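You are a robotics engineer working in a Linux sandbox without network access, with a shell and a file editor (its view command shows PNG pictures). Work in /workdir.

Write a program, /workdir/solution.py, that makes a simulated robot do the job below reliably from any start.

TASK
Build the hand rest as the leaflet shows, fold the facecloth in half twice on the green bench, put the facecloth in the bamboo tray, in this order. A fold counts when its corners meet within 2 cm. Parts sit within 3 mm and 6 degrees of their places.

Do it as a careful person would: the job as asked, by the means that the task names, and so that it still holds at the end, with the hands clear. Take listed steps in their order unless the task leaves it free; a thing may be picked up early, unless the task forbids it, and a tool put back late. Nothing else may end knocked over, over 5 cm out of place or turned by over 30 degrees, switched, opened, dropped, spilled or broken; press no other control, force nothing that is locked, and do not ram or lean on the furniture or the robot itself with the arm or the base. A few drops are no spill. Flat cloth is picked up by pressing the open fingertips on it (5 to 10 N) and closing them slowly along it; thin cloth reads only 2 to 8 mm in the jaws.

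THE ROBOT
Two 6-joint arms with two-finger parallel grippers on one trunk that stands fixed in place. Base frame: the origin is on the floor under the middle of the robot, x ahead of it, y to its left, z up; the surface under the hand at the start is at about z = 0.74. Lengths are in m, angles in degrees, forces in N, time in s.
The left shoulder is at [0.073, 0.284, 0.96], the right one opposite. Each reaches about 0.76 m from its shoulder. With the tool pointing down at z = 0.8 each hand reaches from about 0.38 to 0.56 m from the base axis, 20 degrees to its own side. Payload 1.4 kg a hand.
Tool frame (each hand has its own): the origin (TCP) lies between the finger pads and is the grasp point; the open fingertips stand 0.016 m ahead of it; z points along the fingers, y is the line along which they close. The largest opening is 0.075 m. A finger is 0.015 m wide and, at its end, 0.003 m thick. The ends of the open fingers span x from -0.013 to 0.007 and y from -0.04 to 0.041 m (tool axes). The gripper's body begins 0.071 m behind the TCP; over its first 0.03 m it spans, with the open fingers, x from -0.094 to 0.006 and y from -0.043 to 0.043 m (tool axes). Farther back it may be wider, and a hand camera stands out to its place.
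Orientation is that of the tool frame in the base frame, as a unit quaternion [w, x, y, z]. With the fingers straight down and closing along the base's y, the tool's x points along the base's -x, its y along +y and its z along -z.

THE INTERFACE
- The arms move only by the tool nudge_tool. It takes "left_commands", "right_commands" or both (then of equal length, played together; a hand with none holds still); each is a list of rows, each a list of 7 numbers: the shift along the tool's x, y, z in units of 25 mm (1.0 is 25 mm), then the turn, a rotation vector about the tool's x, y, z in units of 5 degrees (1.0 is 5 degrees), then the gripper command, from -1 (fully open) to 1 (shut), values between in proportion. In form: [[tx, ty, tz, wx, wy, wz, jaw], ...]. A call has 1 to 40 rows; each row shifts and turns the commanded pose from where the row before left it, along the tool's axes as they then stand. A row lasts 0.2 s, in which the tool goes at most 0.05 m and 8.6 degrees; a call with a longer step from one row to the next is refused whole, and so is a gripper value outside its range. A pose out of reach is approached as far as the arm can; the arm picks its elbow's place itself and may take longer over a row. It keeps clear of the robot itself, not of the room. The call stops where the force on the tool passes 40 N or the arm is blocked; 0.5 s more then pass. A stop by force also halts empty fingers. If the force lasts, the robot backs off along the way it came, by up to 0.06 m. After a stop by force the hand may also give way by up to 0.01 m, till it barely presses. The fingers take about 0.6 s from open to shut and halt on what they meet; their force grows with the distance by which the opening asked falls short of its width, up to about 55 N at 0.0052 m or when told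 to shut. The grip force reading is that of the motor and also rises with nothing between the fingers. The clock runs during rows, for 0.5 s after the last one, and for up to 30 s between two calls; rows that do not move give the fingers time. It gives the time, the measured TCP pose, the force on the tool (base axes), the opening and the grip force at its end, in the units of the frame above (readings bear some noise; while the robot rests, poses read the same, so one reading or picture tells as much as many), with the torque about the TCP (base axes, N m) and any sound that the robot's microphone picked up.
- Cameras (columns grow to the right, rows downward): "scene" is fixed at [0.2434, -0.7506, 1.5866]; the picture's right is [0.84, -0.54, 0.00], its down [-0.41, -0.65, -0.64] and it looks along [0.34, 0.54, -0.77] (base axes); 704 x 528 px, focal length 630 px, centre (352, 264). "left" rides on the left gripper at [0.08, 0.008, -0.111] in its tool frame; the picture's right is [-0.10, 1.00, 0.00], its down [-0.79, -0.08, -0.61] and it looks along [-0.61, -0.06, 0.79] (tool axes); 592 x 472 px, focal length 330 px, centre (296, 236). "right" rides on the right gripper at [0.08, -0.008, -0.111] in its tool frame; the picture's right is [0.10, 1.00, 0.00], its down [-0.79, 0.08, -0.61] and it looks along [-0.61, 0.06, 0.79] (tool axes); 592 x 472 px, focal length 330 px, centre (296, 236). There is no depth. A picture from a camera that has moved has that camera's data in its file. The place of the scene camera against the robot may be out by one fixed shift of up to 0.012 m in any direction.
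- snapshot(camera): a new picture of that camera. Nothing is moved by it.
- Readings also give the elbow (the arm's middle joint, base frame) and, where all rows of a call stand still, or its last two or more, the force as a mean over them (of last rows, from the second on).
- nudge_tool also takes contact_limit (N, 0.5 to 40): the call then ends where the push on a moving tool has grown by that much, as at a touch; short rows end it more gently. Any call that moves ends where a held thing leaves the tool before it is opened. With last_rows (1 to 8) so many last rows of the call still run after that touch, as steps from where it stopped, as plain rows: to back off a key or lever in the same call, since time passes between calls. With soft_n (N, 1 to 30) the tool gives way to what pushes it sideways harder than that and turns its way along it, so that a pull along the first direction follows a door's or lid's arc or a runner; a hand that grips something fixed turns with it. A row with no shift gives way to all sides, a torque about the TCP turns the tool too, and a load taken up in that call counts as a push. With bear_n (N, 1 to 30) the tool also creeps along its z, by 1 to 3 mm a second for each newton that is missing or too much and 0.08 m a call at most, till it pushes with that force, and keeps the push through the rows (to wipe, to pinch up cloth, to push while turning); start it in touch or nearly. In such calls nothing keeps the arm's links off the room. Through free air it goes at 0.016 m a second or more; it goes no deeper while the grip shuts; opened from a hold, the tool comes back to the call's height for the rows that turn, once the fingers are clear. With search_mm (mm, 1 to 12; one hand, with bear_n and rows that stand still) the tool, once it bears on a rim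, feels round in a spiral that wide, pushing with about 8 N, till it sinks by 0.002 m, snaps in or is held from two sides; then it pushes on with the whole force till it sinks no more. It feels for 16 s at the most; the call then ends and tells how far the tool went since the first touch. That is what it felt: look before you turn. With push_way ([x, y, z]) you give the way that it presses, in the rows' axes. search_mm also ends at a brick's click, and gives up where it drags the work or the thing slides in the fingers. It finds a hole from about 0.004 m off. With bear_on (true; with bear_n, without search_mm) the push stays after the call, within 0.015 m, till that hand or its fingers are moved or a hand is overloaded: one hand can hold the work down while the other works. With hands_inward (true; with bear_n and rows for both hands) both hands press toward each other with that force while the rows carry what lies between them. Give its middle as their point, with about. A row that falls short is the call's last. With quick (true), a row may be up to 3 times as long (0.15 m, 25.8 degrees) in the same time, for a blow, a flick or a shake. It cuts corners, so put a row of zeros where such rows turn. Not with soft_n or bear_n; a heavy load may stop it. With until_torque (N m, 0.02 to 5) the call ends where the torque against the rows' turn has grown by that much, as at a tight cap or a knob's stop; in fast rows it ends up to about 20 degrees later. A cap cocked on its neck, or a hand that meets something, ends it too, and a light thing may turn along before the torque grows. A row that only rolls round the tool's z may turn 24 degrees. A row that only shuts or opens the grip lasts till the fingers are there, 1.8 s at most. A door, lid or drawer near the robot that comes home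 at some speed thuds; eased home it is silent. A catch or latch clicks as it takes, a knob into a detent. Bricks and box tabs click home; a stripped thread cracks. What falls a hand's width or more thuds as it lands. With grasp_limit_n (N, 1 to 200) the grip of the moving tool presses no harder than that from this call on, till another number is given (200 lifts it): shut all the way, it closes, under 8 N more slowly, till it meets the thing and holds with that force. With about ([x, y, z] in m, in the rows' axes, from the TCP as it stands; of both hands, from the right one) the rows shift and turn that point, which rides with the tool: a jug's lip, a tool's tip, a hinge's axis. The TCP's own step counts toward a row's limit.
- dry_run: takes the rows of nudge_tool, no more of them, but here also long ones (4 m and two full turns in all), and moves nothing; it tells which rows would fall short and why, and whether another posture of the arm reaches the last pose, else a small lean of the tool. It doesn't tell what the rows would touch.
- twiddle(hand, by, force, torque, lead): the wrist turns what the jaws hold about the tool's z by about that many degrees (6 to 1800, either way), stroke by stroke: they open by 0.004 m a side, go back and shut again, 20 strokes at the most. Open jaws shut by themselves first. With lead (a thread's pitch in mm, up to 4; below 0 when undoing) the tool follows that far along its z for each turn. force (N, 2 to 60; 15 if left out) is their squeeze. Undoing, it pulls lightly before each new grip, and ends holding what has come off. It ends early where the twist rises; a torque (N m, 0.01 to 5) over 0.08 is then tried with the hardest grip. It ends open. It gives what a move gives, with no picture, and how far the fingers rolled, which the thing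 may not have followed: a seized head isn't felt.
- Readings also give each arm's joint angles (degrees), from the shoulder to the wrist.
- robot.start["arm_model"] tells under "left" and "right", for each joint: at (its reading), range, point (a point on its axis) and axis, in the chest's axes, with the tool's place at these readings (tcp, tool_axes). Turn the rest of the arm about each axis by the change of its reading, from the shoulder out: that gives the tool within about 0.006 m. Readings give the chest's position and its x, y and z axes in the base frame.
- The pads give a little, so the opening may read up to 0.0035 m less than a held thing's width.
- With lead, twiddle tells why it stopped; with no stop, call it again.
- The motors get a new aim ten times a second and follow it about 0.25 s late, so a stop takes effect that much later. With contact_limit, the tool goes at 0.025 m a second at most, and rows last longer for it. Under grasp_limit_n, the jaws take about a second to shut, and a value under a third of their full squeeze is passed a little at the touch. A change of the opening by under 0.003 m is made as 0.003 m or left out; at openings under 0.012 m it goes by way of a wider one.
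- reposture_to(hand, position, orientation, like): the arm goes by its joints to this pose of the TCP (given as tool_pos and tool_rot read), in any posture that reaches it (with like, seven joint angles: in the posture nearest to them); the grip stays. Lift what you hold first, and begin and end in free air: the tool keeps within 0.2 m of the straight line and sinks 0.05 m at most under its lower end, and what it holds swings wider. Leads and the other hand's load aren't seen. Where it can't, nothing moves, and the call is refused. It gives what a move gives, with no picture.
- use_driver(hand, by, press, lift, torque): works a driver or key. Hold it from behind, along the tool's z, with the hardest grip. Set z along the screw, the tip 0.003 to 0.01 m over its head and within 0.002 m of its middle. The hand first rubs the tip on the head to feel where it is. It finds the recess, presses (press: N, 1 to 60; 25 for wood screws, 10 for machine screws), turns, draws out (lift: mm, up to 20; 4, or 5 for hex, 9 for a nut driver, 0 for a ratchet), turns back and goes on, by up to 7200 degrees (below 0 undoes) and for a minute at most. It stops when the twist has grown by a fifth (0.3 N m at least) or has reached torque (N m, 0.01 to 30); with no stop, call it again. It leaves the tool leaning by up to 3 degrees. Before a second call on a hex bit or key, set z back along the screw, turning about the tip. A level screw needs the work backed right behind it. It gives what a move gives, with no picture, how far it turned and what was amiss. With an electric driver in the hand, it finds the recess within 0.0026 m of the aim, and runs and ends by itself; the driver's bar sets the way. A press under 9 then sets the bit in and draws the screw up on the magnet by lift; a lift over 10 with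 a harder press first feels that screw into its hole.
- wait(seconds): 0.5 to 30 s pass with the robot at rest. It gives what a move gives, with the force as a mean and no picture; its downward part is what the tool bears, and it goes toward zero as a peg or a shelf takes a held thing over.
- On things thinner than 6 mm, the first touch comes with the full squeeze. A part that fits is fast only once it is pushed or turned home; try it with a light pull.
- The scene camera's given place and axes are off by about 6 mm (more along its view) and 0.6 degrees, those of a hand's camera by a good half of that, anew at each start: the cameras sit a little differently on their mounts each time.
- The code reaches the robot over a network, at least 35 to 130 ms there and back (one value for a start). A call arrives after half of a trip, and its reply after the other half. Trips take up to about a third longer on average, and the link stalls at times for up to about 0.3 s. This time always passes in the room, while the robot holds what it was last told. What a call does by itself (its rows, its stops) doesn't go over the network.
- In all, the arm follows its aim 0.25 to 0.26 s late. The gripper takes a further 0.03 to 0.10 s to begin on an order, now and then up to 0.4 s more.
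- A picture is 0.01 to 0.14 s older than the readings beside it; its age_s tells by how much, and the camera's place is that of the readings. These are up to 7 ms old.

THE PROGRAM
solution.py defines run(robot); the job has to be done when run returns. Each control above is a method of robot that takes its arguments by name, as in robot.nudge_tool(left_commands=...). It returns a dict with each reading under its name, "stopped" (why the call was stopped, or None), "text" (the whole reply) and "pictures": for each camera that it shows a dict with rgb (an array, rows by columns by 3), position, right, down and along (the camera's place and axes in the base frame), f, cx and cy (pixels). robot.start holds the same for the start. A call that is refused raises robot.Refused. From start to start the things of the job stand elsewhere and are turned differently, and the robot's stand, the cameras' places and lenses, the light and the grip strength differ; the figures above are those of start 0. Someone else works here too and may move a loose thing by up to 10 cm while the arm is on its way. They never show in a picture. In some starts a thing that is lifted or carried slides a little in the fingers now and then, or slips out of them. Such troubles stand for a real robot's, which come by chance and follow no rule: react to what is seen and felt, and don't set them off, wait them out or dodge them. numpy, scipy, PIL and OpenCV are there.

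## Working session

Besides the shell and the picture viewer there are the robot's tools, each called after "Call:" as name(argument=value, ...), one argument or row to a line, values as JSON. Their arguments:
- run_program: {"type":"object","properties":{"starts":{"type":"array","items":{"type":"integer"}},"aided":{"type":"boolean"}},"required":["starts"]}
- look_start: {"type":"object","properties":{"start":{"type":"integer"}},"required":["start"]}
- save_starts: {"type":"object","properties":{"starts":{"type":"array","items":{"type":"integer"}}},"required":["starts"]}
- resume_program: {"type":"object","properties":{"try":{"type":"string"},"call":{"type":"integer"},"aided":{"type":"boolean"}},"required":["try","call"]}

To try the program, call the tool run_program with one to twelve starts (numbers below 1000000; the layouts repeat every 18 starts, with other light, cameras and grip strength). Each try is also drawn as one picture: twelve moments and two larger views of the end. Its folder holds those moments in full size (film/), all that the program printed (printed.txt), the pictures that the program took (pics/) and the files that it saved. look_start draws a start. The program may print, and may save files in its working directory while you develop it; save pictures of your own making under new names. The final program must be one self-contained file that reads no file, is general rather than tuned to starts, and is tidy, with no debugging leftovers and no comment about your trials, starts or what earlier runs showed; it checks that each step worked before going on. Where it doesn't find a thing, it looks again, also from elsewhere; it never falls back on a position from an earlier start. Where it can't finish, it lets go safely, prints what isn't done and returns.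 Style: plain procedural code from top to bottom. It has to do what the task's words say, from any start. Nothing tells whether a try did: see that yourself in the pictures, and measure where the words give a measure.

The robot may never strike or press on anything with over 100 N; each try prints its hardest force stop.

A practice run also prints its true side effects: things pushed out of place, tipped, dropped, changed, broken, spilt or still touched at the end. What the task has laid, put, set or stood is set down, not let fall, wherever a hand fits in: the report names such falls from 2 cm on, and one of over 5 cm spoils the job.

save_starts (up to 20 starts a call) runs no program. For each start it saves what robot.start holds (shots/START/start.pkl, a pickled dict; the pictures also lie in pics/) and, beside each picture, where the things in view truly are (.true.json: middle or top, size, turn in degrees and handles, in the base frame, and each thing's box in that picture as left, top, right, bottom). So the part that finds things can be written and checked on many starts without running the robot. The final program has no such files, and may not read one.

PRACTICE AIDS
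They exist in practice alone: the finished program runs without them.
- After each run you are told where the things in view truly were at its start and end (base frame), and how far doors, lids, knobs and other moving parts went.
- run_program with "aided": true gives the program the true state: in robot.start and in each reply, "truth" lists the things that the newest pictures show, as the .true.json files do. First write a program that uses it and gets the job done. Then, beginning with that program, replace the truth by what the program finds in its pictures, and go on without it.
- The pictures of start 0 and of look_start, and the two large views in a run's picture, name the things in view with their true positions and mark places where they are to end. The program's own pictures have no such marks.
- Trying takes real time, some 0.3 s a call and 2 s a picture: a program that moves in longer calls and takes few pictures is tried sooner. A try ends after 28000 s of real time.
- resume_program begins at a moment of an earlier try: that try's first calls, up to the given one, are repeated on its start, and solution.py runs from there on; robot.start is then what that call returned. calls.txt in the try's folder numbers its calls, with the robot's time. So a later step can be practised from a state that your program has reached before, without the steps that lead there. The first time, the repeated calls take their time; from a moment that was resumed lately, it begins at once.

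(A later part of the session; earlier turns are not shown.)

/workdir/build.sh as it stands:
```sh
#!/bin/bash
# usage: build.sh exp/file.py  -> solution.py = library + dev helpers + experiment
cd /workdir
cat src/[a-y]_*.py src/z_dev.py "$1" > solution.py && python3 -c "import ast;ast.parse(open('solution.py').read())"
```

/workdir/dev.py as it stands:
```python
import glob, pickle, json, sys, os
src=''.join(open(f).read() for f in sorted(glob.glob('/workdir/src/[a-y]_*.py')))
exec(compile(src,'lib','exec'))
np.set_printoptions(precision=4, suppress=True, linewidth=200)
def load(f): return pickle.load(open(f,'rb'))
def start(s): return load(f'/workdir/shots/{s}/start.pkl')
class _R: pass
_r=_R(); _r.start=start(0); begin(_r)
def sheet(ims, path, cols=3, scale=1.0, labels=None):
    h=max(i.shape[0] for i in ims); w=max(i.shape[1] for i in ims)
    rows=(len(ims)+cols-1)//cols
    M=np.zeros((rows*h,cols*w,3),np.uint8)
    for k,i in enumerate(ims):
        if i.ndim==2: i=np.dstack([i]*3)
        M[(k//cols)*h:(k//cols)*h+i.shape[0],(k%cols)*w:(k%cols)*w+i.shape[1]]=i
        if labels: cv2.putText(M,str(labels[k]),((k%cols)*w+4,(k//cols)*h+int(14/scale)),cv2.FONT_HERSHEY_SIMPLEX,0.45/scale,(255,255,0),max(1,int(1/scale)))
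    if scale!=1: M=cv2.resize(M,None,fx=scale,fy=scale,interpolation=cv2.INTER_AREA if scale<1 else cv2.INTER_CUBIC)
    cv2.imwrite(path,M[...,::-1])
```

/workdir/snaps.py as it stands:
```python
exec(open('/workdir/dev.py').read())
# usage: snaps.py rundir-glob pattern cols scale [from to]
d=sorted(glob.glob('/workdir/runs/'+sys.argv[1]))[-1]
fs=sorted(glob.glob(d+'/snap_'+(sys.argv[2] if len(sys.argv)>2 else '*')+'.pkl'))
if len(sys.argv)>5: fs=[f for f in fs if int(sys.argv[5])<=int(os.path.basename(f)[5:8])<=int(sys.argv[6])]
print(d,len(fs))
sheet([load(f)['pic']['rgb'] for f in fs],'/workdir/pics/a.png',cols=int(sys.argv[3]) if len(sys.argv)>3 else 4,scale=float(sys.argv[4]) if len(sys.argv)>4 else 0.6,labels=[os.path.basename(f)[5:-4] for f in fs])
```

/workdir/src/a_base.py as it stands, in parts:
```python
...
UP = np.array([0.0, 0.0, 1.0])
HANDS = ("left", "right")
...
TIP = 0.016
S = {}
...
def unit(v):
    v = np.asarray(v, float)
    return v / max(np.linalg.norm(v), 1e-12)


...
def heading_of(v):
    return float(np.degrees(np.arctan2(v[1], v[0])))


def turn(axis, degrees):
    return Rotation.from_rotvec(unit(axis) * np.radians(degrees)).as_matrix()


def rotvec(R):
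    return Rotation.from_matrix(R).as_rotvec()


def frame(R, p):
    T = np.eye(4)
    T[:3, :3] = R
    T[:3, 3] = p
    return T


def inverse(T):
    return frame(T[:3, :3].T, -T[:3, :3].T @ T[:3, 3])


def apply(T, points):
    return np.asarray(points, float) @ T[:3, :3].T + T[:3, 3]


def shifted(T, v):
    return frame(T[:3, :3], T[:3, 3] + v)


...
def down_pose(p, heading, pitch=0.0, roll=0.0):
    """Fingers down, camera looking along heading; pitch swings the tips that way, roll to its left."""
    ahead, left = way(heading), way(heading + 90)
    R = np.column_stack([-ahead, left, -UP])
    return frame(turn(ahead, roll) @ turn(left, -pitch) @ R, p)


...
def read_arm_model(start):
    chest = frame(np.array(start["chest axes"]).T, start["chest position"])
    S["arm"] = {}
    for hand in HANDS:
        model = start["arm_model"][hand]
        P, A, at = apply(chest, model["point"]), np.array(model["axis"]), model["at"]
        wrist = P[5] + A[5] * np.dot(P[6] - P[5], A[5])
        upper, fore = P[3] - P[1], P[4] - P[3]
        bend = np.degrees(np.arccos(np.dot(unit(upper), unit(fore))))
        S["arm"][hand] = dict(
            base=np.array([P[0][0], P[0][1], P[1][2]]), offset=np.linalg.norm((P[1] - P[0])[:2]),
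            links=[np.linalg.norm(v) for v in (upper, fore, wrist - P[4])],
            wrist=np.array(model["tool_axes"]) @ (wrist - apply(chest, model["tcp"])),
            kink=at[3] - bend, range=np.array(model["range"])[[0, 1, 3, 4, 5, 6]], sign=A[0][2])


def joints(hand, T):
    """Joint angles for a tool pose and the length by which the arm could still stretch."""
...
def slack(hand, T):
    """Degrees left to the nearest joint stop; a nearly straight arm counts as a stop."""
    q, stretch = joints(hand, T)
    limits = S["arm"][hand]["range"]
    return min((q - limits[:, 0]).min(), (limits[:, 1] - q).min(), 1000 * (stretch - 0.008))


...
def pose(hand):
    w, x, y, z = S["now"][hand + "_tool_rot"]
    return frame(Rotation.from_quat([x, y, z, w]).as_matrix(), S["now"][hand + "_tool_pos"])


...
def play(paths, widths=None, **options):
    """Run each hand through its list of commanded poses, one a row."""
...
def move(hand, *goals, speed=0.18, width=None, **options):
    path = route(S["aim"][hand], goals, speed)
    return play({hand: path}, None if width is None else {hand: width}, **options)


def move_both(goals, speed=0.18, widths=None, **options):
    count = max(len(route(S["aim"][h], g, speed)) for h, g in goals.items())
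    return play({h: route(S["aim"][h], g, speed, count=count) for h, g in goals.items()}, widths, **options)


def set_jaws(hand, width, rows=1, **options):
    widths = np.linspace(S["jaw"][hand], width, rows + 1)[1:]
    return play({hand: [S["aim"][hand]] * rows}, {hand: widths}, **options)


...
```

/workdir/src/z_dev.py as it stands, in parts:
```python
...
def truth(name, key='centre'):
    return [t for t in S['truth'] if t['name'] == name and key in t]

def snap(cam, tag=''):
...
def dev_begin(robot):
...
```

View /workdir/pics/a.png

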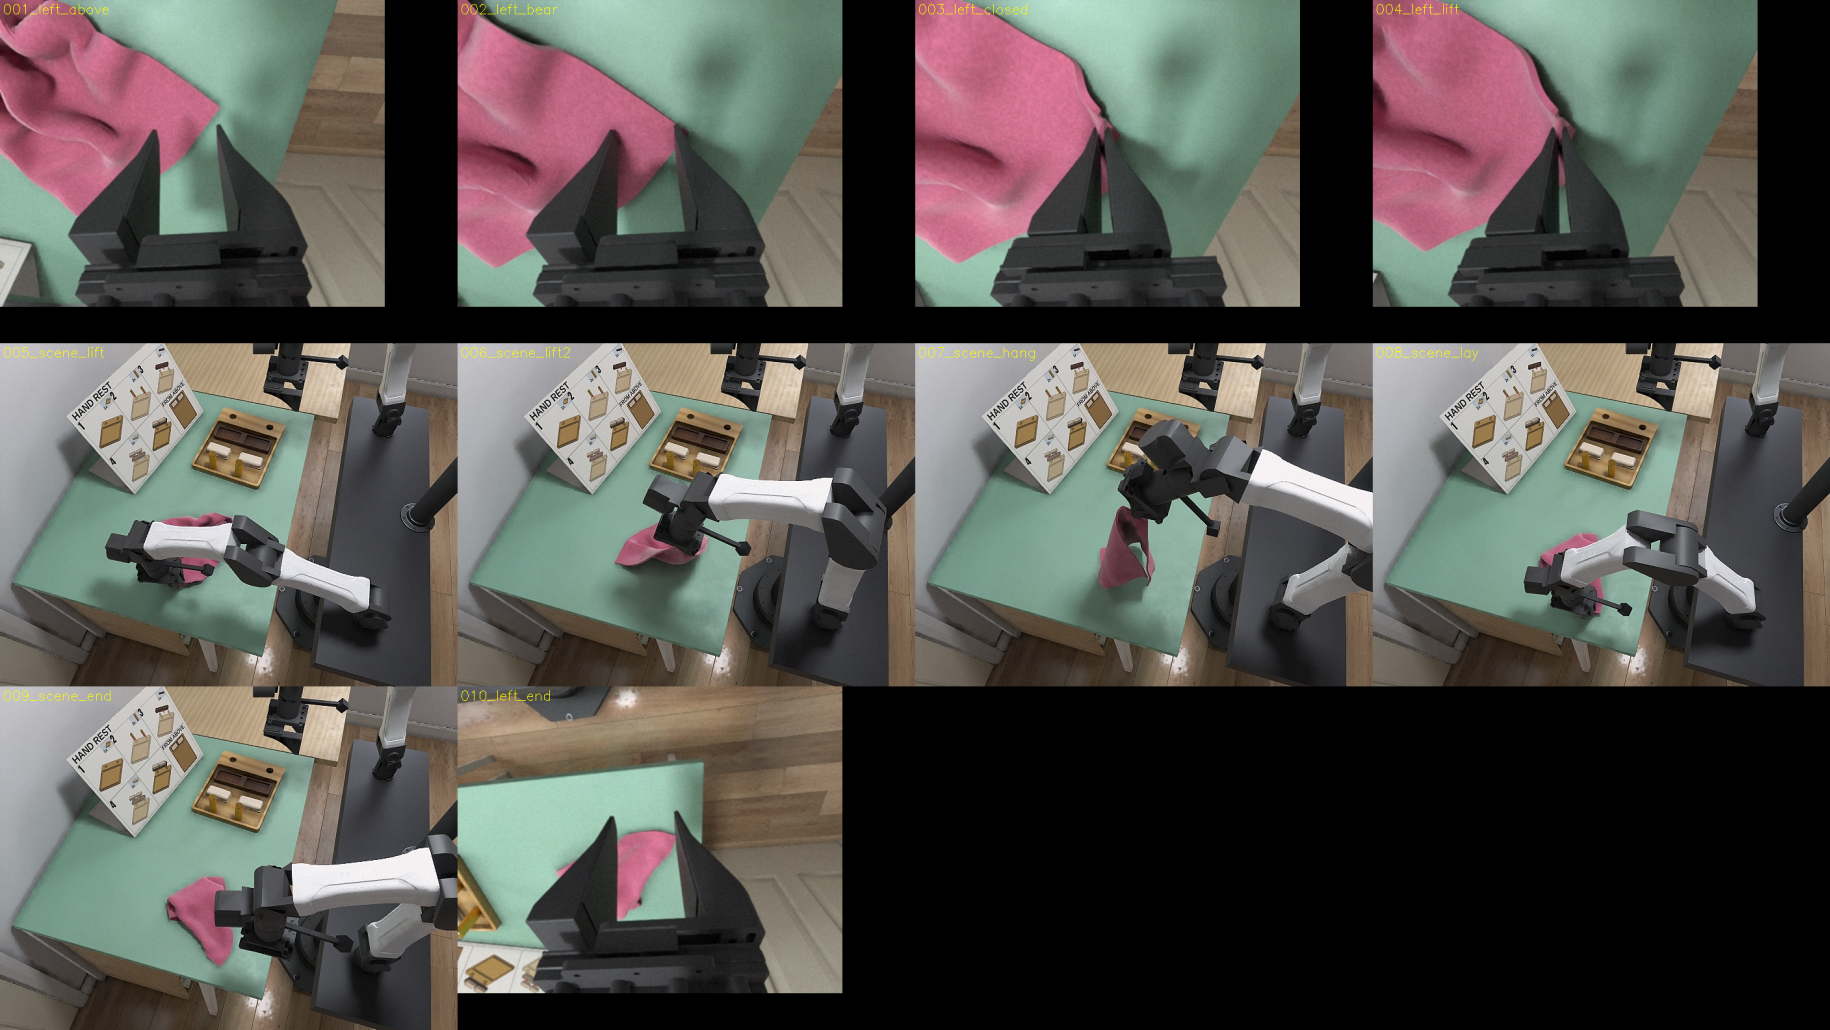

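```bash
cd /workdir; cat >> src/z_dev.py <<'EOF'

LOG = []
def log(*a):
    with open('log.txt', 'a') as f: print(f"[{S['now']['t']:6.1f}]", *a, file=f)

def show(tag, hand):
    r = S['now']
    D = inverse(S['aim'][hand]) @ pose(hand)
    log(f"{tag:10s} {hand[0]} p={np.array(r[hand+'_tool_pos'])} err={((pose(hand)[:3,3]-S['aim'][hand][:3,3])*1000).round(1)} rot={np.degrees(rotvec(D[:3,:3])).round(1)} F={r[hand+'_contact_force']} open={r[hand+'_opening']} ff={r[hand+'_finger_force']} stop={r['stopped']}")

def cloth():
    t = truth('facecloth')
    return t[0] if t else None

def cshow(tag, cam='scene'):
    snap(cam, tag); c = cloth()
    if c:
        C = np.array(c['own_corners'])
        log(tag, {k: v for k, v in c.items() if k not in ('name', 'box', 'corners')}, 'sides', np.linalg.norm(C - np.roll(C, -1, 0), axis=1).round(3))
    return c
EOF
cat > exp/common.py <<'EOF'

def resync(*hands):
    for h in hands: S['aim'][h] = pose(h)

def tip_pose(p, heading, pitch=0, roll=0):
    T = down_pose(p, heading, pitch, roll)
    return shifted(T, -TIP * T[:3, 2])

def best_pose(hand, p, closing, spread=0, margin=6):
    best = None
    for flip in (90, -90):
        for d in np.arange(-spread, spread + 1, 10):
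            for pitch in range(-20, 41, 5):
                T = tip_pose(p, closing + flip + d, pitch)
                s = min(slack(hand, T), slack(hand, shifted(T, [0, 0, 0.05])))
                cost = abs(pitch) + 0.5 * abs(d) + 30 * max(0, margin - s) + 0.05 * abs(joints(hand, T)[0][5])
                if best is None or cost < best[0]: best = (cost, T, s)
    return best[1], best[2]

def lean_to(hand, T, margin=6):
    """the pose T, tipped outward about the fingertips as far as needed to reach it"""
    tip = apply(T, [0, 0, TIP]); axis = np.cross(unit((tip - S['arm'][hand]['base']) * [1, 1, 0]), UP)
    for a in range(0, 70, 3):
        R = turn(axis, a) @ T[:3, :3]
        L = frame(R, tip - TIP * R[:, 2])
        if slack(hand, L) >= margin: return L
    log('cannot reach', hand, tip)
    return L

def at(T, p):
    return frame(T[:3, :3], np.array(p) - TIP * T[:3, 2])

def pinch(poses, width=0.04, force=7):
    hs = list(poses)
    move_both({h: [shifted(T, [0, 0, 0.07])] for h, T in poses.items()}, widths={h: width for h in hs})
    move_both({h: [shifted(T, [0, 0, 0.008])] for h, T in poses.items()}, speed=0.1)
    play({h: [S['aim'][h]] * 6 for h in hs}, bear_n=force)
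    for h in hs: show('bear', h)
    play({h: [S['aim'][h]] * 7 for h in hs}, {h: np.linspace(width, 0, 8)[1:] for h in hs}, bear_n=force)
    for h in hs: show('closed', h)
    move_both({h: [shifted(S['aim'][h], [0, 0, 0.04])] for h in hs}, speed=0.1)
    for h in hs: show('lifted', h)
    resync(*hs)

def home(hands=HANDS):
    move_both({h: [down_pose([0.26, 0.3 if h == 'left' else -0.3, 0.97], 0)] for h in hands})
EOF
cat > exp/e3.py <<'EOF'

def run(robot):
    dev_begin(robot)
    t0 = time.time()
    c = cshow('start'); C = np.array(c['own_corners']); mid = np.array(c['centre'])
    bench = truth('green bench', 'top')[0]; edge = bench['top'][0] - 0.3475
    h = 'left'
    # drag
    shift = np.array([0.47, 0.04, 0]) - C[2] * [1, 1, 0]
    p = mid + 0.045 * unit(shift); p[2] = 0.76
    T, s = best_pose(h, p, heading_of(shift), 40); log('drag', shift, s)
    pinch({h: T}, 0.05); snap(h, 'pinched')
    move(h, shifted(pose(h), shift), speed=0.1); show('dragged', h)
    set_jaws(h, 0.05, 2)
    move(h, shifted(pose(h), [0, 0, 0.1]))
    home(); c = cshow('dragged'); C = np.array(c['own_corners'])
    e = unit((C[3] - C[2]) * [1, 1, 0]); n = np.cross(UP, e)
    poses = {}
    for h, k, d in (('right', 2, unit(e + n)), ('left', 3, unit(n - e))):
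        p = C[k] + 0.025 * d; p[2] = 0.746
        poses[h], s = best_pose(h, p, heading_of(d), 20); log(h, p, s)
    pinch(poses); snap('left', 'pinched'); snap('right', 'pinched')
    y0 = 0.05; W = 0.225
    R0 = {'right': down_pose([0, 0, 0], 45), 'left': down_pose([0, 0, 0], -45)}
    def both(points, **kw):
        move_both({h: [lean_to(h, at(R0[h], [x, y0 + (W if h == 'left' else 0), z])) for x, z in points] for h in HANDS}, **kw)
        for h in HANDS: show('both', h)
    both([(0.44, 0.86), (0.44, 1.06)], speed=0.12); cshow('hang')
    both([(0.54, 1.05)], speed=0.12)
    both([(0.54, 0.98), (0.42, 0.85), (0.29, 0.76)], speed=0.1); cshow('laid')
    play({h: [S['aim'][h]] * 2 for h in HANDS}, {h: 0.035 for h in HANDS})
    move_both({h: [shifted(S['aim'][h], [0, 0, 0.08])] for h in HANDS})
    home(); cshow('end'); snap('left', 'end')
    print('wall', time.time() - t0, S['now']['t'])
EOF
cat exp/common.py exp/e3.py > /tmp/e.py; ./build.sh /tmp/e.py
```

```text
(no output)
```

Call:
run_program(
  starts=[14,10],
  aided=true,
)

```text
start 14: the program ran to its end; ended at 56 s after 29 calls; force stops 0; side effects: none; picture: runs/005_start14/film.png
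truly, at the start (base frame, m): walnut bridge middle [0.494, -0.232, 0.756], turned 175.0 degrees; brass leg middle [0.559, -0.098, 0.782], turned -6.0 degrees; brass leg middle [0.47, -0.088, 0.782], turned -6.0 degrees; wrist cushion middle [0.559, -0.162, 0.759], turned 172.0 degrees; wrist cushion middle [0.446, -0.15, 0.759], turned 176.0 degrees; facecloth middle [0.527, 0.176, 0.755], its own corners [[0.461, 0.195, 0.743], [0.442, 0.087, 0.752], [0.649, 0.195, 0.743], [0.519, 0.343, 0.745]], 48% lying open; green bench top [0.628, -0.003, 0.74], turned -90.0 degrees; bamboo tray top [0.5, -0.177, 0.747], turned 174.0 degrees; bamboo tray middle [0.497, -0.207, 0.751], turned 174.0 degrees
truly, at the end (base frame, m): walnut bridge middle [0.494, -0.232, 0.756], turned 175.0 degrees; brass leg middle [0.559, -0.098, 0.782], turned -6.0 degrees; brass leg middle [0.47, -0.088, 0.782], turned -6.0 degrees; wrist cushion middle [0.559, -0.162, 0.759], turned 172.0 degrees; wrist cushion middle [0.446, -0.15, 0.759], turned 176.0 degrees; facecloth middle [0.447, 0.258, 0.752], its own corners [[0.504, 0.371, 0.743], [0.411, 0.187, 0.743], [0.558, 0.345, 0.743], [0.278, 0.321, 0.743]], 46% lying open; green bench top [0.628, -0.003, 0.74], turned -90.0 degrees; bamboo tray top [0.5, -0.177, 0.747], turned 174.0 degrees; bamboo tray middle [0.497, -0.207, 0.751], turned 174.0 degrees
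wall 156.0174765586853 55.9

start 10: the program ran to its end; ended at 60 s after 29 calls; force stops 0; side effects: none; picture: runs/005_start10/film.png
truly, at the start (base frame, m): walnut bridge middle [0.435, -0.245, 0.756], turned 166.0 degrees; brass leg middle [0.521, -0.122, 0.782], turned -15.0 degrees; brass leg middle [0.434, -0.098, 0.782], turned -15.0 degrees; wrist cushion middle [0.511, -0.186, 0.759], turned 163.0 degrees; wrist cushion middle [0.401, -0.156, 0.759], turned 167.0 degrees; facecloth middle [0.57, 0.23, 0.756], its own corners [[0.535, 0.302, 0.743], [0.443, 0.211, 0.754], [0.668, 0.152, 0.743], [0.678, 0.354, 0.745]], 48% lying open; green bench top [0.627, -0.003, 0.74], turned -90.0 degrees; bamboo tray top [0.45, -0.191, 0.747], turned 165.0 degrees; bamboo tray middle [0.442, -0.221, 0.751], turned 165.0 degrees
truly, at the end (base frame, m): walnut bridge middle [0.435, -0.245, 0.756], turned 166.0 degrees; brass leg middle [0.521, -0.122, 0.782], turned -15.0 degrees; brass leg middle [0.434, -0.098, 0.782], turned -15.0 degrees; wrist cushion middle [0.511, -0.186, 0.759], turned 163.0 degrees; wrist cushion middle [0.401, -0.156, 0.759], turned 167.0 degrees; facecloth middle [0.375, 0.122, 0.746], its own corners [[0.515, 0.258, 0.744], [0.436, 0.055, 0.743], [0.351, 0.016, 0.749], [0.318, 0.274, 0.749]], 75% lying open; green bench top [0.627, -0.003, 0.74], turned -90.0 degrees; bamboo tray top [0.45, -0.191, 0.747], turned 165.0 degrees; bamboo tray middle [0.442, -0.221, 0.751], turned 165.0 degrees
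wall 168.34724473953247 59.8
```

```bash
cd /workdir; cat runs/005_start14/log.txt | cut -c1-260; python3 snaps.py '*_start14' '*' 4 0.65
```

```text
[   0.0] start {'centre': [0.527, 0.176, 0.755], 'top_z': 0.797, 'own_corners': [[0.461, 0.195, 0.743], [0.442, 0.087, 0.752], [0.649, 0.195, 0.743], [0.519, 0.343, 0.745]], 'lies_open': 0.48} sides [0.11  0.234 0.197 0.159]
[   0.0] drag [-0.179 -0.155  0.   ] 18.048589496421698
[   6.5] bear       l p=[0.4931 0.1455 0.7742] err=[0. 0. 0.] rot=[0. 0. 0.] F=[-3.5, 1.1, 3.0] open=0.0499 ff=0.1 stop=None
[   9.9] closed     l p=[0.4966 0.1442 0.766 ] err=[0. 0. 0.] rot=[0. 0. 0.] F=[-1.1, -0.8, 6.4] open=0.0061 ff=49.6 stop=None
[  11.6] lifted     l p=[0.4934 0.1466 0.7773] err=[ -3.2   2.4 -28.7] rot=[ 0.6  1.1 -0. ] F=[0.2, -0.2, 0.3] open=0.0058 ff=48.6 stop=None
[  15.1] dragged    l p=[ 0.313  -0.0065  0.7798] err=[-1.4  1.9  2.5] rot=[0.3 0.5 0.2] F=[1.3, -1.1, 0.8] open=0.0058 ff=48.5 stop=None
[  20.9] dragged {'centre': [0.357, 0.034, 0.749], 'top_z': 0.785, 'own_corners': [[0.251, 0.058, 0.707], [0.268, -0.037, 0.748], [0.493, 0.035, 0.743], [0.405, 0.216, 0.745]], 'lies_open': 0.58} sides [0.105 0.236 0.201 0.224]
[  20.9] right [0.4694 0.0432 0.746 ] 7.401874715795794
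[  20.9] left [0.3968 0.1924 0.746 ] 40.31991614066824
[  28.2] bear       r p=[0.4725 0.0432 0.7647] err=[0. 0. 0.] rot=[0. 0. 0.] F=[-2.5, -2.3, 3.6] open=0.04 ff=0.0 stop=None
[  28.2] bear       l p=[0.3986 0.1918 0.7604] err=[0. 0. 0.] rot=[0. 0. 0.] F=[1.4, 0.4, 1.5] open=0.0399 ff=0.1 stop=None
[  36.6] closed     r p=[0.4858 0.0546 0.7634] err=[0. 0. 0.] rot=[0. 0. 0.] F=[-1.7, -2.4, 7.8] open=0.0 ff=37.3 stop=None
[  36.6] closed     l p=[0.3996 0.1879 0.7573] err=[0. 0. 0.] rot=[0. 0. 0.] F=[-1.0, 0.1, 8.0] open=0.0032 ff=56.5 stop=None
[  38.2] lifted     r p=[0.4785 0.0493 0.7768] err=[ -7.3  -5.3 -26.6] rot=[-1.1  2.3  0.2] F=[-3.3, -2.6, 0.1] open=0.0 ff=37.4 stop=None
[  38.2] lifted     l p=[0.3943 0.1897 0.7778] err=[ -5.3   1.8 -19.5] rot=[-0.3  0.9  0.2] F=[0.5, -0.2, -1.2] open=0.0032 ff=56.6 stop=None
[  42.5] both       l p=[0.4321 0.2732 1.0754] err=[-2.2 -2.2  0.5] rot=[ 0.1  0.5 -0.3] F=[3.0, -1.2, 0.8] open=0.003 ff=56.8 stop=None
[  42.5] both       r p=[0.434  0.0433 1.0603] err=[  1.4   0.1 -12.1] rot=[-0.7  1.4  0. ] F=[-0.8, -0.8, -1.4] open=0.0 ff=37.2 stop=None
[  42.5] hang {'centre': [0.447, 0.249, 0.87], 'top_z': 1.07, 'own_corners': [[0.438, 0.38, 0.802], [0.386, 0.152, 0.743], [0.452, 0.327, 0.842], [0.437, 0.274, 1.054]], 'lies_open': 0.21} sides [0.241 0.212 0.219 0.273]
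[  44.6] both       l p=[0.5303 0.2732 1.0683] err=[-2.4 -2.2  4. ] rot=[-0.2  0.1  0.2] F=[-6.2, 1.9, -3.3] open=0.0029 ff=57.1 stop=None
[  44.6] both       r p=[0.5294 0.0435 1.0545] err=[-0.6  0.8 -5.6] rot=[-0.7  0.8  0.5] F=[-3.2, -3.3, -1.4] open=0.0 ff=36.9 stop=None
[  49.8] both       l p=[0.2972 0.2779 0.7781] err=[7.2 2.9 2.1] rot=[-1.4 -0.  -0.2] F=[1.7, 0.2, -0.6] open=0.0029 ff=57.3 stop=None
[  49.8] both       r p=[0.287  0.0475 0.7707] err=[-3.  -2.5 -5.3] rot=[-0.4  1.  -0.2] F=[0.1, -2.0, 0.2] open=0.0 ff=37.1 stop=None
[  49.8] laid {'centre': [0.446, 0.257, 0.754], 'top_z': 0.78, 'own_corners': [[0.504, 0.371, 0.744], [0.41, 0.187, 0.743], [0.557, 0.345, 0.743], [0.299, 0.284, 0.761]], 'lies_open': 0.43} sides [0.207 0.216 0.266 0.223]
[  55.9] end {'centre': [0.447, 0.258, 0.752], 'top_z': 0.778, 'own_corners': [[0.504, 0.371, 0.743], [0.411, 0.187, 0.743], [0.558, 0.345, 0.743], [0.278, 0.321, 0.743]], 'lies_open': 0.46} sides [0.206 0.216 0.281 0.231]
/workdir/runs/005_start14 9
```

View /workdir/pics/a.png

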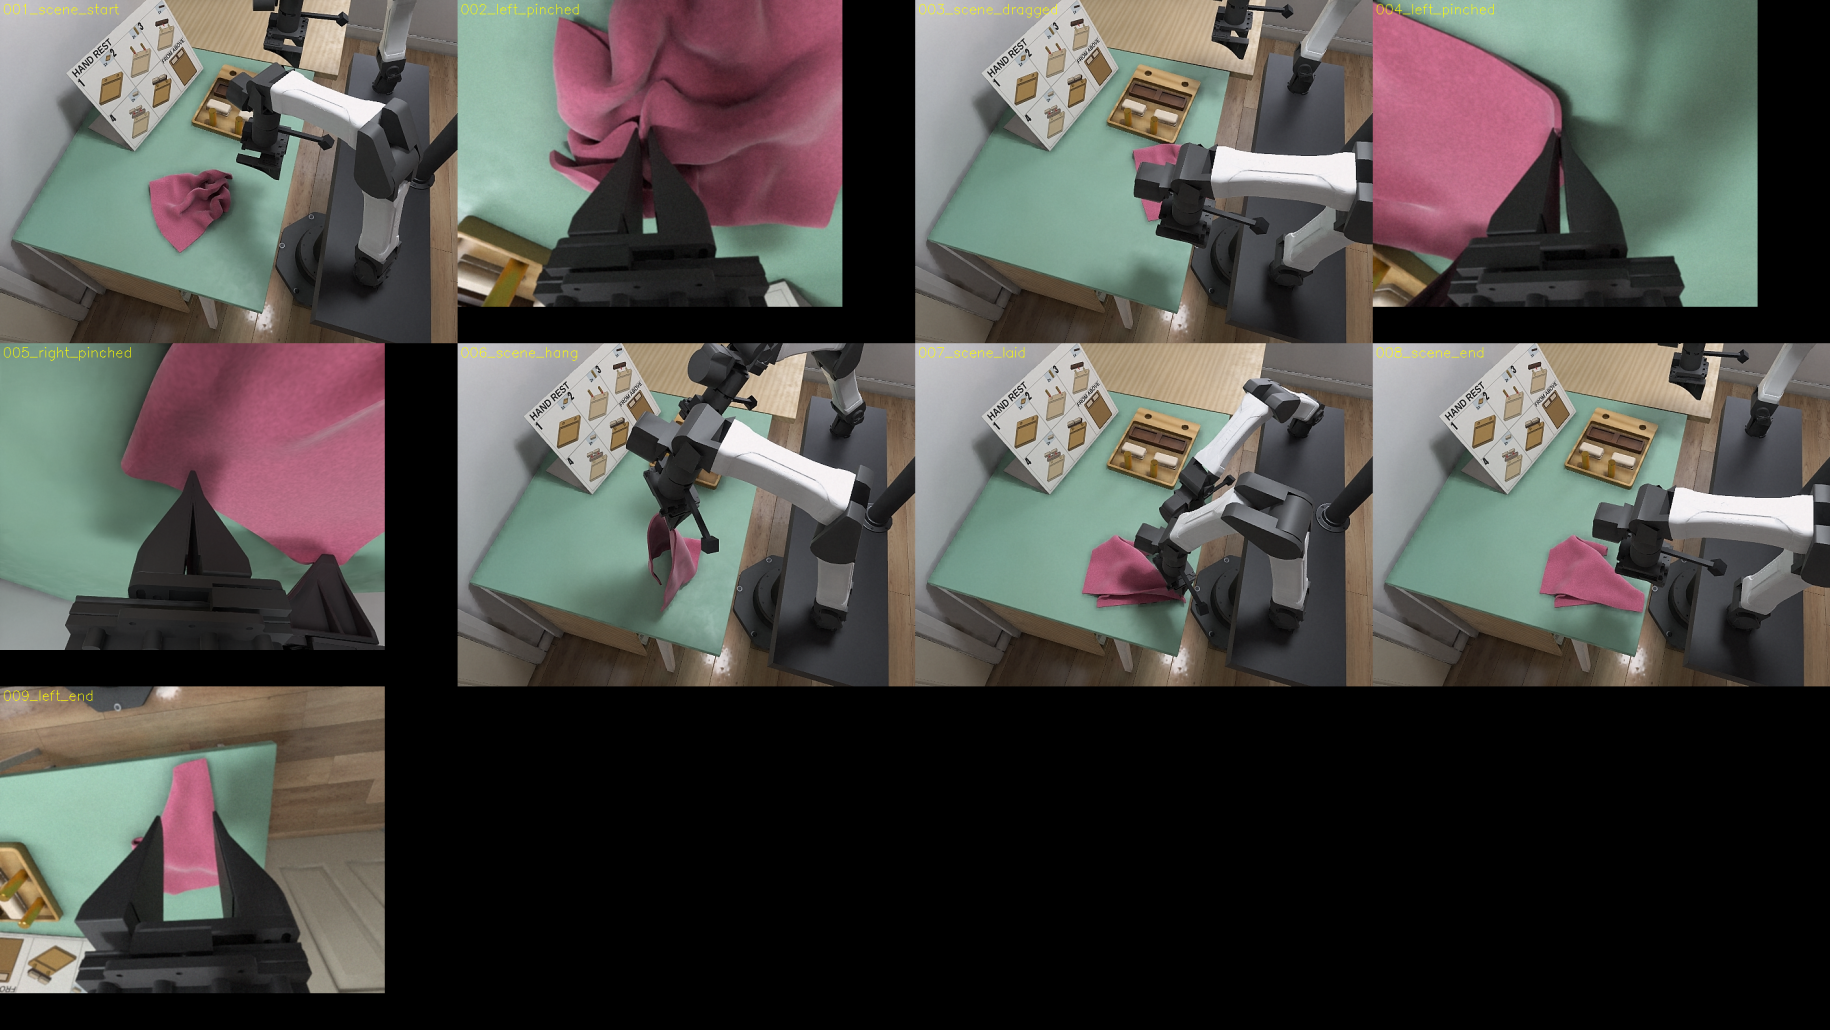

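```bash
cd /workdir; cat runs/005_start10/log.txt | cut -c1-230 | grep -v both; cat >> src/a_base.py <<'EOF'
EOF
python3 - <<'EOF'
exec(open('/workdir/dev.py').read())
def proj(p,X):
    d=np.array(X)-p['position']; z=d@p['along']
    return np.stack([p['cx']+p['f']*(d@p['right'])/z,p['cy']+p['f']*(d@p['down'])/z],-1)
ims=[]
fs=sorted(glob.glob('runs/005_start10/snap*pkl'))
for f in [fs[0],fs[2],fs[5],fs[6],fs[7]]+['runs/005_start14/snap_001_scene_start.pkl']:
    r=load(f); p=r['pic']; c=[t for t in r['truth'] if t['name']=='facecloth'][0]
    u=proj(p,c['own_corners']); m=proj(p,c['centre']).astype(int); x0=np.clip(m[0]-110,0,484); y0=np.clip(m[1]-110,0,308)
    im=cv2.resize(p['rgb'][y0:y0+220,x0:x0+220],None,fx=2.5,fy=2.5,interpolation=cv2.INTER_CUBIC)
    for k,q in enumerate(u):
        q=((q-[x0,y0])*2.5).astype(int); cv2.circle(im,tuple(q),3,(0,0,255),-1); cv2.putText(im,str(k),tuple(q+4),0,0.6,(0,0,255),2)
    ims.append(im)
sheet(ims,'pics/a.png',3)
EOF
```

```text
[   0.0] start {'centre': [0.57, 0.23, 0.756], 'top_z': 0.797, 'own_corners': [[0.535, 0.302, 0.743], [0.443, 0.211, 0.754], [0.668, 0.152, 0.743], [0.678, 0.354, 0.745]], 'lies_open': 0.48} sides [0.13  0.233 0.202 0.152]
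[   0.0] drag [-0.198 -0.112  0.   ] 7.136378443760701
[   7.0] bear       l p=[0.531  0.2079 0.7712] err=[0. 0. 0.] rot=[0. 0. 0.] F=[3.4, -1.6, 0.3] open=0.0499 ff=0.2 stop=None
[  10.6] closed     l p=[0.5372 0.2088 0.7594] err=[0. 0. 0.] rot=[0. 0. 0.] F=[0.7, -1.1, 7.6] open=0.0083 ff=50.7 stop=None
[  12.2] lifted     l p=[0.5316 0.2107 0.7723] err=[ -5.6   1.9 -27.1] rot=[1.3 1.2 0.3] F=[-1.1, -0.3, -0.7] open=0.008 ff=50.9 stop=None
[  15.7] dragged    l p=[0.3367 0.0948 0.7759] err=[ 3.1 -3.9  3.6] rot=[ 0.3 -0.3  0.1] F=[0.7, -0.7, 0.4] open=0.008 ff=49.7 stop=None
[  22.0] dragged {'centre': [0.377, 0.133, 0.751], 'top_z': 0.786, 'own_corners': [[0.306, 0.249, 0.743], [0.251, 0.115, 0.748], [0.471, 0.04, 0.743], [0.532, 0.237, 0.745]], 'lies_open': 0.6} sides [0.145 0.232 0.206 0.226]
[  22.0] right [0.4593 0.0621 0.746 ] 25.1122432668457
[  22.0] left [0.5099 0.2253 0.746 ] 24.61272242526394
[  29.1] bear       r p=[0.4611 0.0653 0.7638] err=[0. 0. 0.] rot=[0. 0. 0.] F=[-3.0, -3.1, 3.0] open=0.04 ff=0.7 stop=None
[  29.1] bear       l p=[0.5108 0.2213 0.7594] err=[0. 0. 0.] rot=[0. 0. 0.] F=[-1.1, -0.1, -0.2] open=0.04 ff=0.0 stop=None
[  40.5] closed     r p=[0.4788 0.0765 0.7621] err=[0. 0. 0.] rot=[0. 0. 0.] F=[-0.9, 0.7, 8.1] open=0.0032 ff=51.1 stop=None
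[  40.5] closed     l p=[0.5173 0.2232 0.7562] err=[0. 0. 0.] rot=[0. 0. 0.] F=[-1.5, 0.0, 8.4] open=0.0035 ff=51.0 stop=None
[  42.2] lifted     r p=[0.4713 0.0697 0.7699] err=[ -7.5  -6.8 -32.2] rot=[ 0.7  2.7 -0.2] F=[1.4, 0.3, 0.0] open=0.0032 ff=50.7 stop=None
[  42.2] lifted     l p=[0.5099 0.2223 0.7641] err=[ -7.4  -0.9 -32.1] rot=[ 1.9  0.5 -0. ] F=[0.7, 0.5, -1.1] open=0.0035 ff=50.6 stop=None
[  46.4] hang {'centre': [0.428, 0.126, 0.948], 'top_z': 1.078, 'own_corners': [[0.431, 0.255, 0.805], [0.382, 0.03, 0.798], [0.481, 0.084, 1.017], [0.446, 0.255, 1.051]], 'lies_open': 0.16} sides [0.23  0.246 0.178 0.246]
[  53.7] laid {'centre': [0.376, 0.123, 0.749], 'top_z': 0.775, 'own_corners': [[0.515, 0.258, 0.744], [0.435, 0.055, 0.743], [0.354, 0.056, 0.748], [0.307, 0.262, 0.751]], 'lies_open': 0.7} sides [0.218 0.081 0.211 0.208]
[  59.8] end {'centre': [0.375, 0.122, 0.746], 'top_z': 0.767, 'own_corners': [[0.515, 0.258, 0.744], [0.436, 0.055, 0.743], [0.351, 0.016, 0.749], [0.318, 0.274, 0.749]], 'lies_open': 0.75} sides [0.218 0.094 0.26  0.198]
```

View /workdir/pics/a.png

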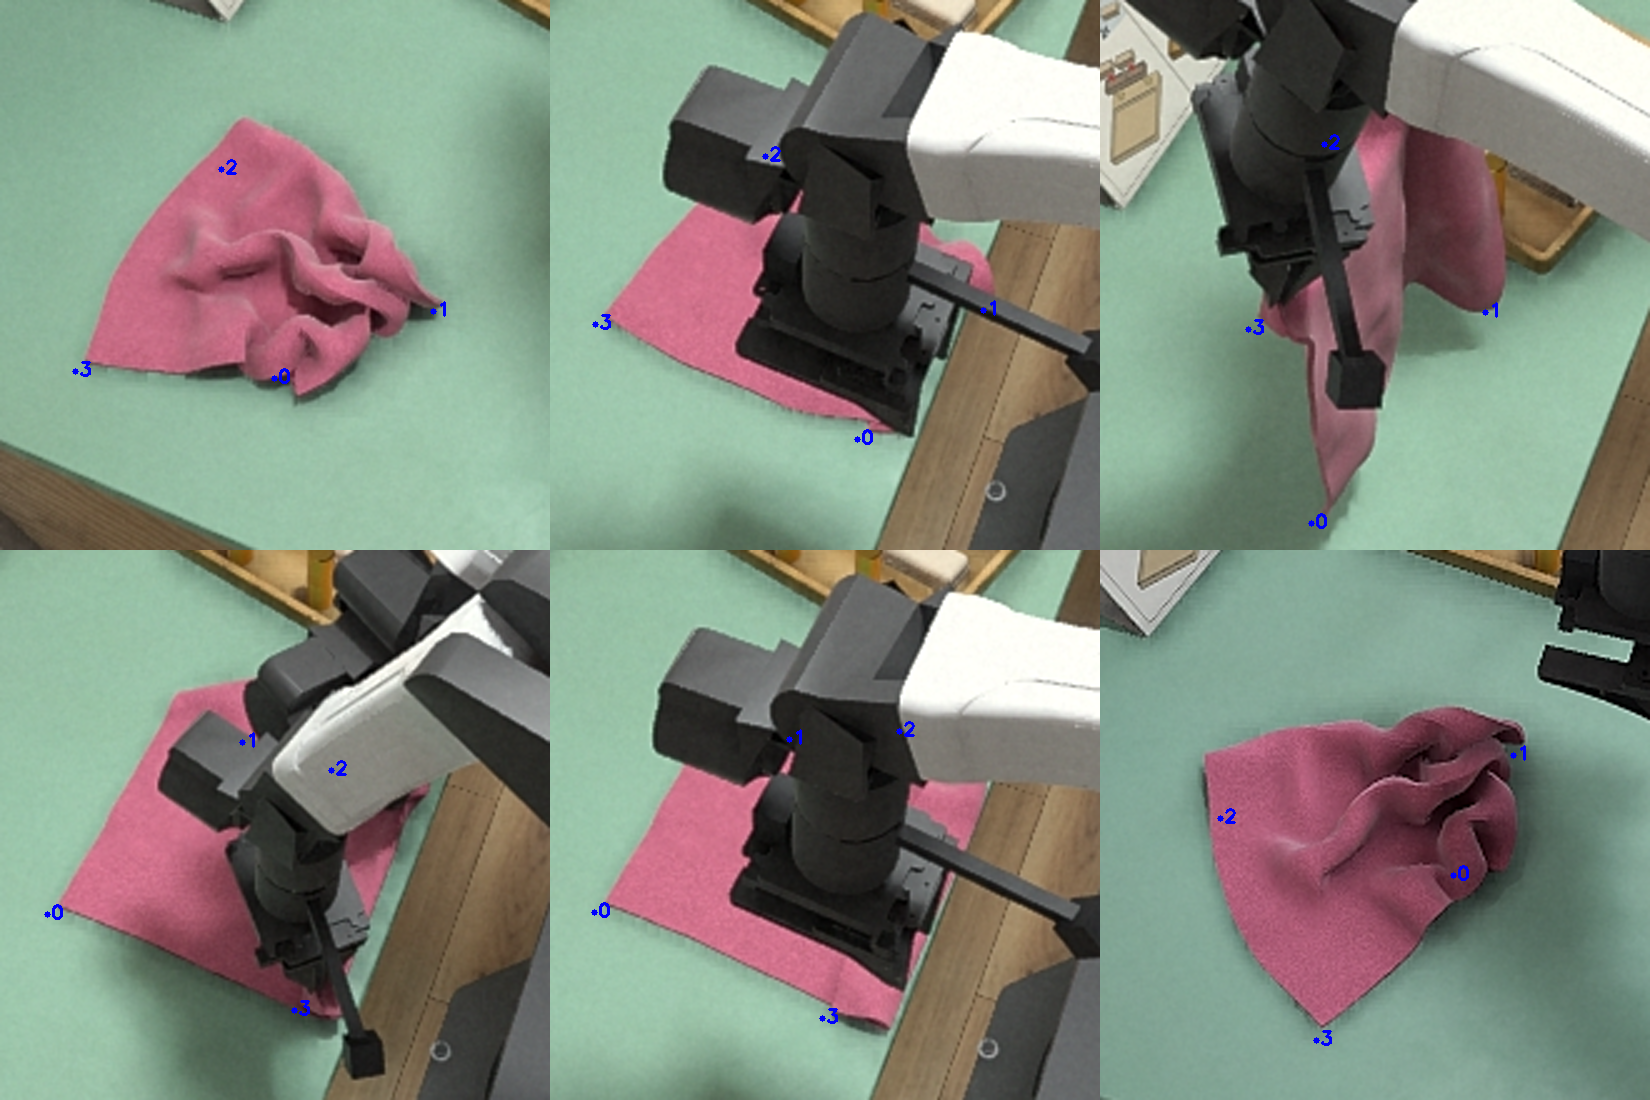

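```bash
cd /workdir; python3 - <<'EOF'
exec(open('/workdir/dev.py').read())
a=load(sorted(glob.glob('runs/003_start7/snap*pkl'))[0]); b=load(sorted(glob.glob('runs/003_start13/snap*pkl'))[1])
sheet([a['pic']['rgb'][:330],b['pic']['rgb'][:330]],'pics/a.png',1,2.2)
EOF
```

```text
(no output)
```

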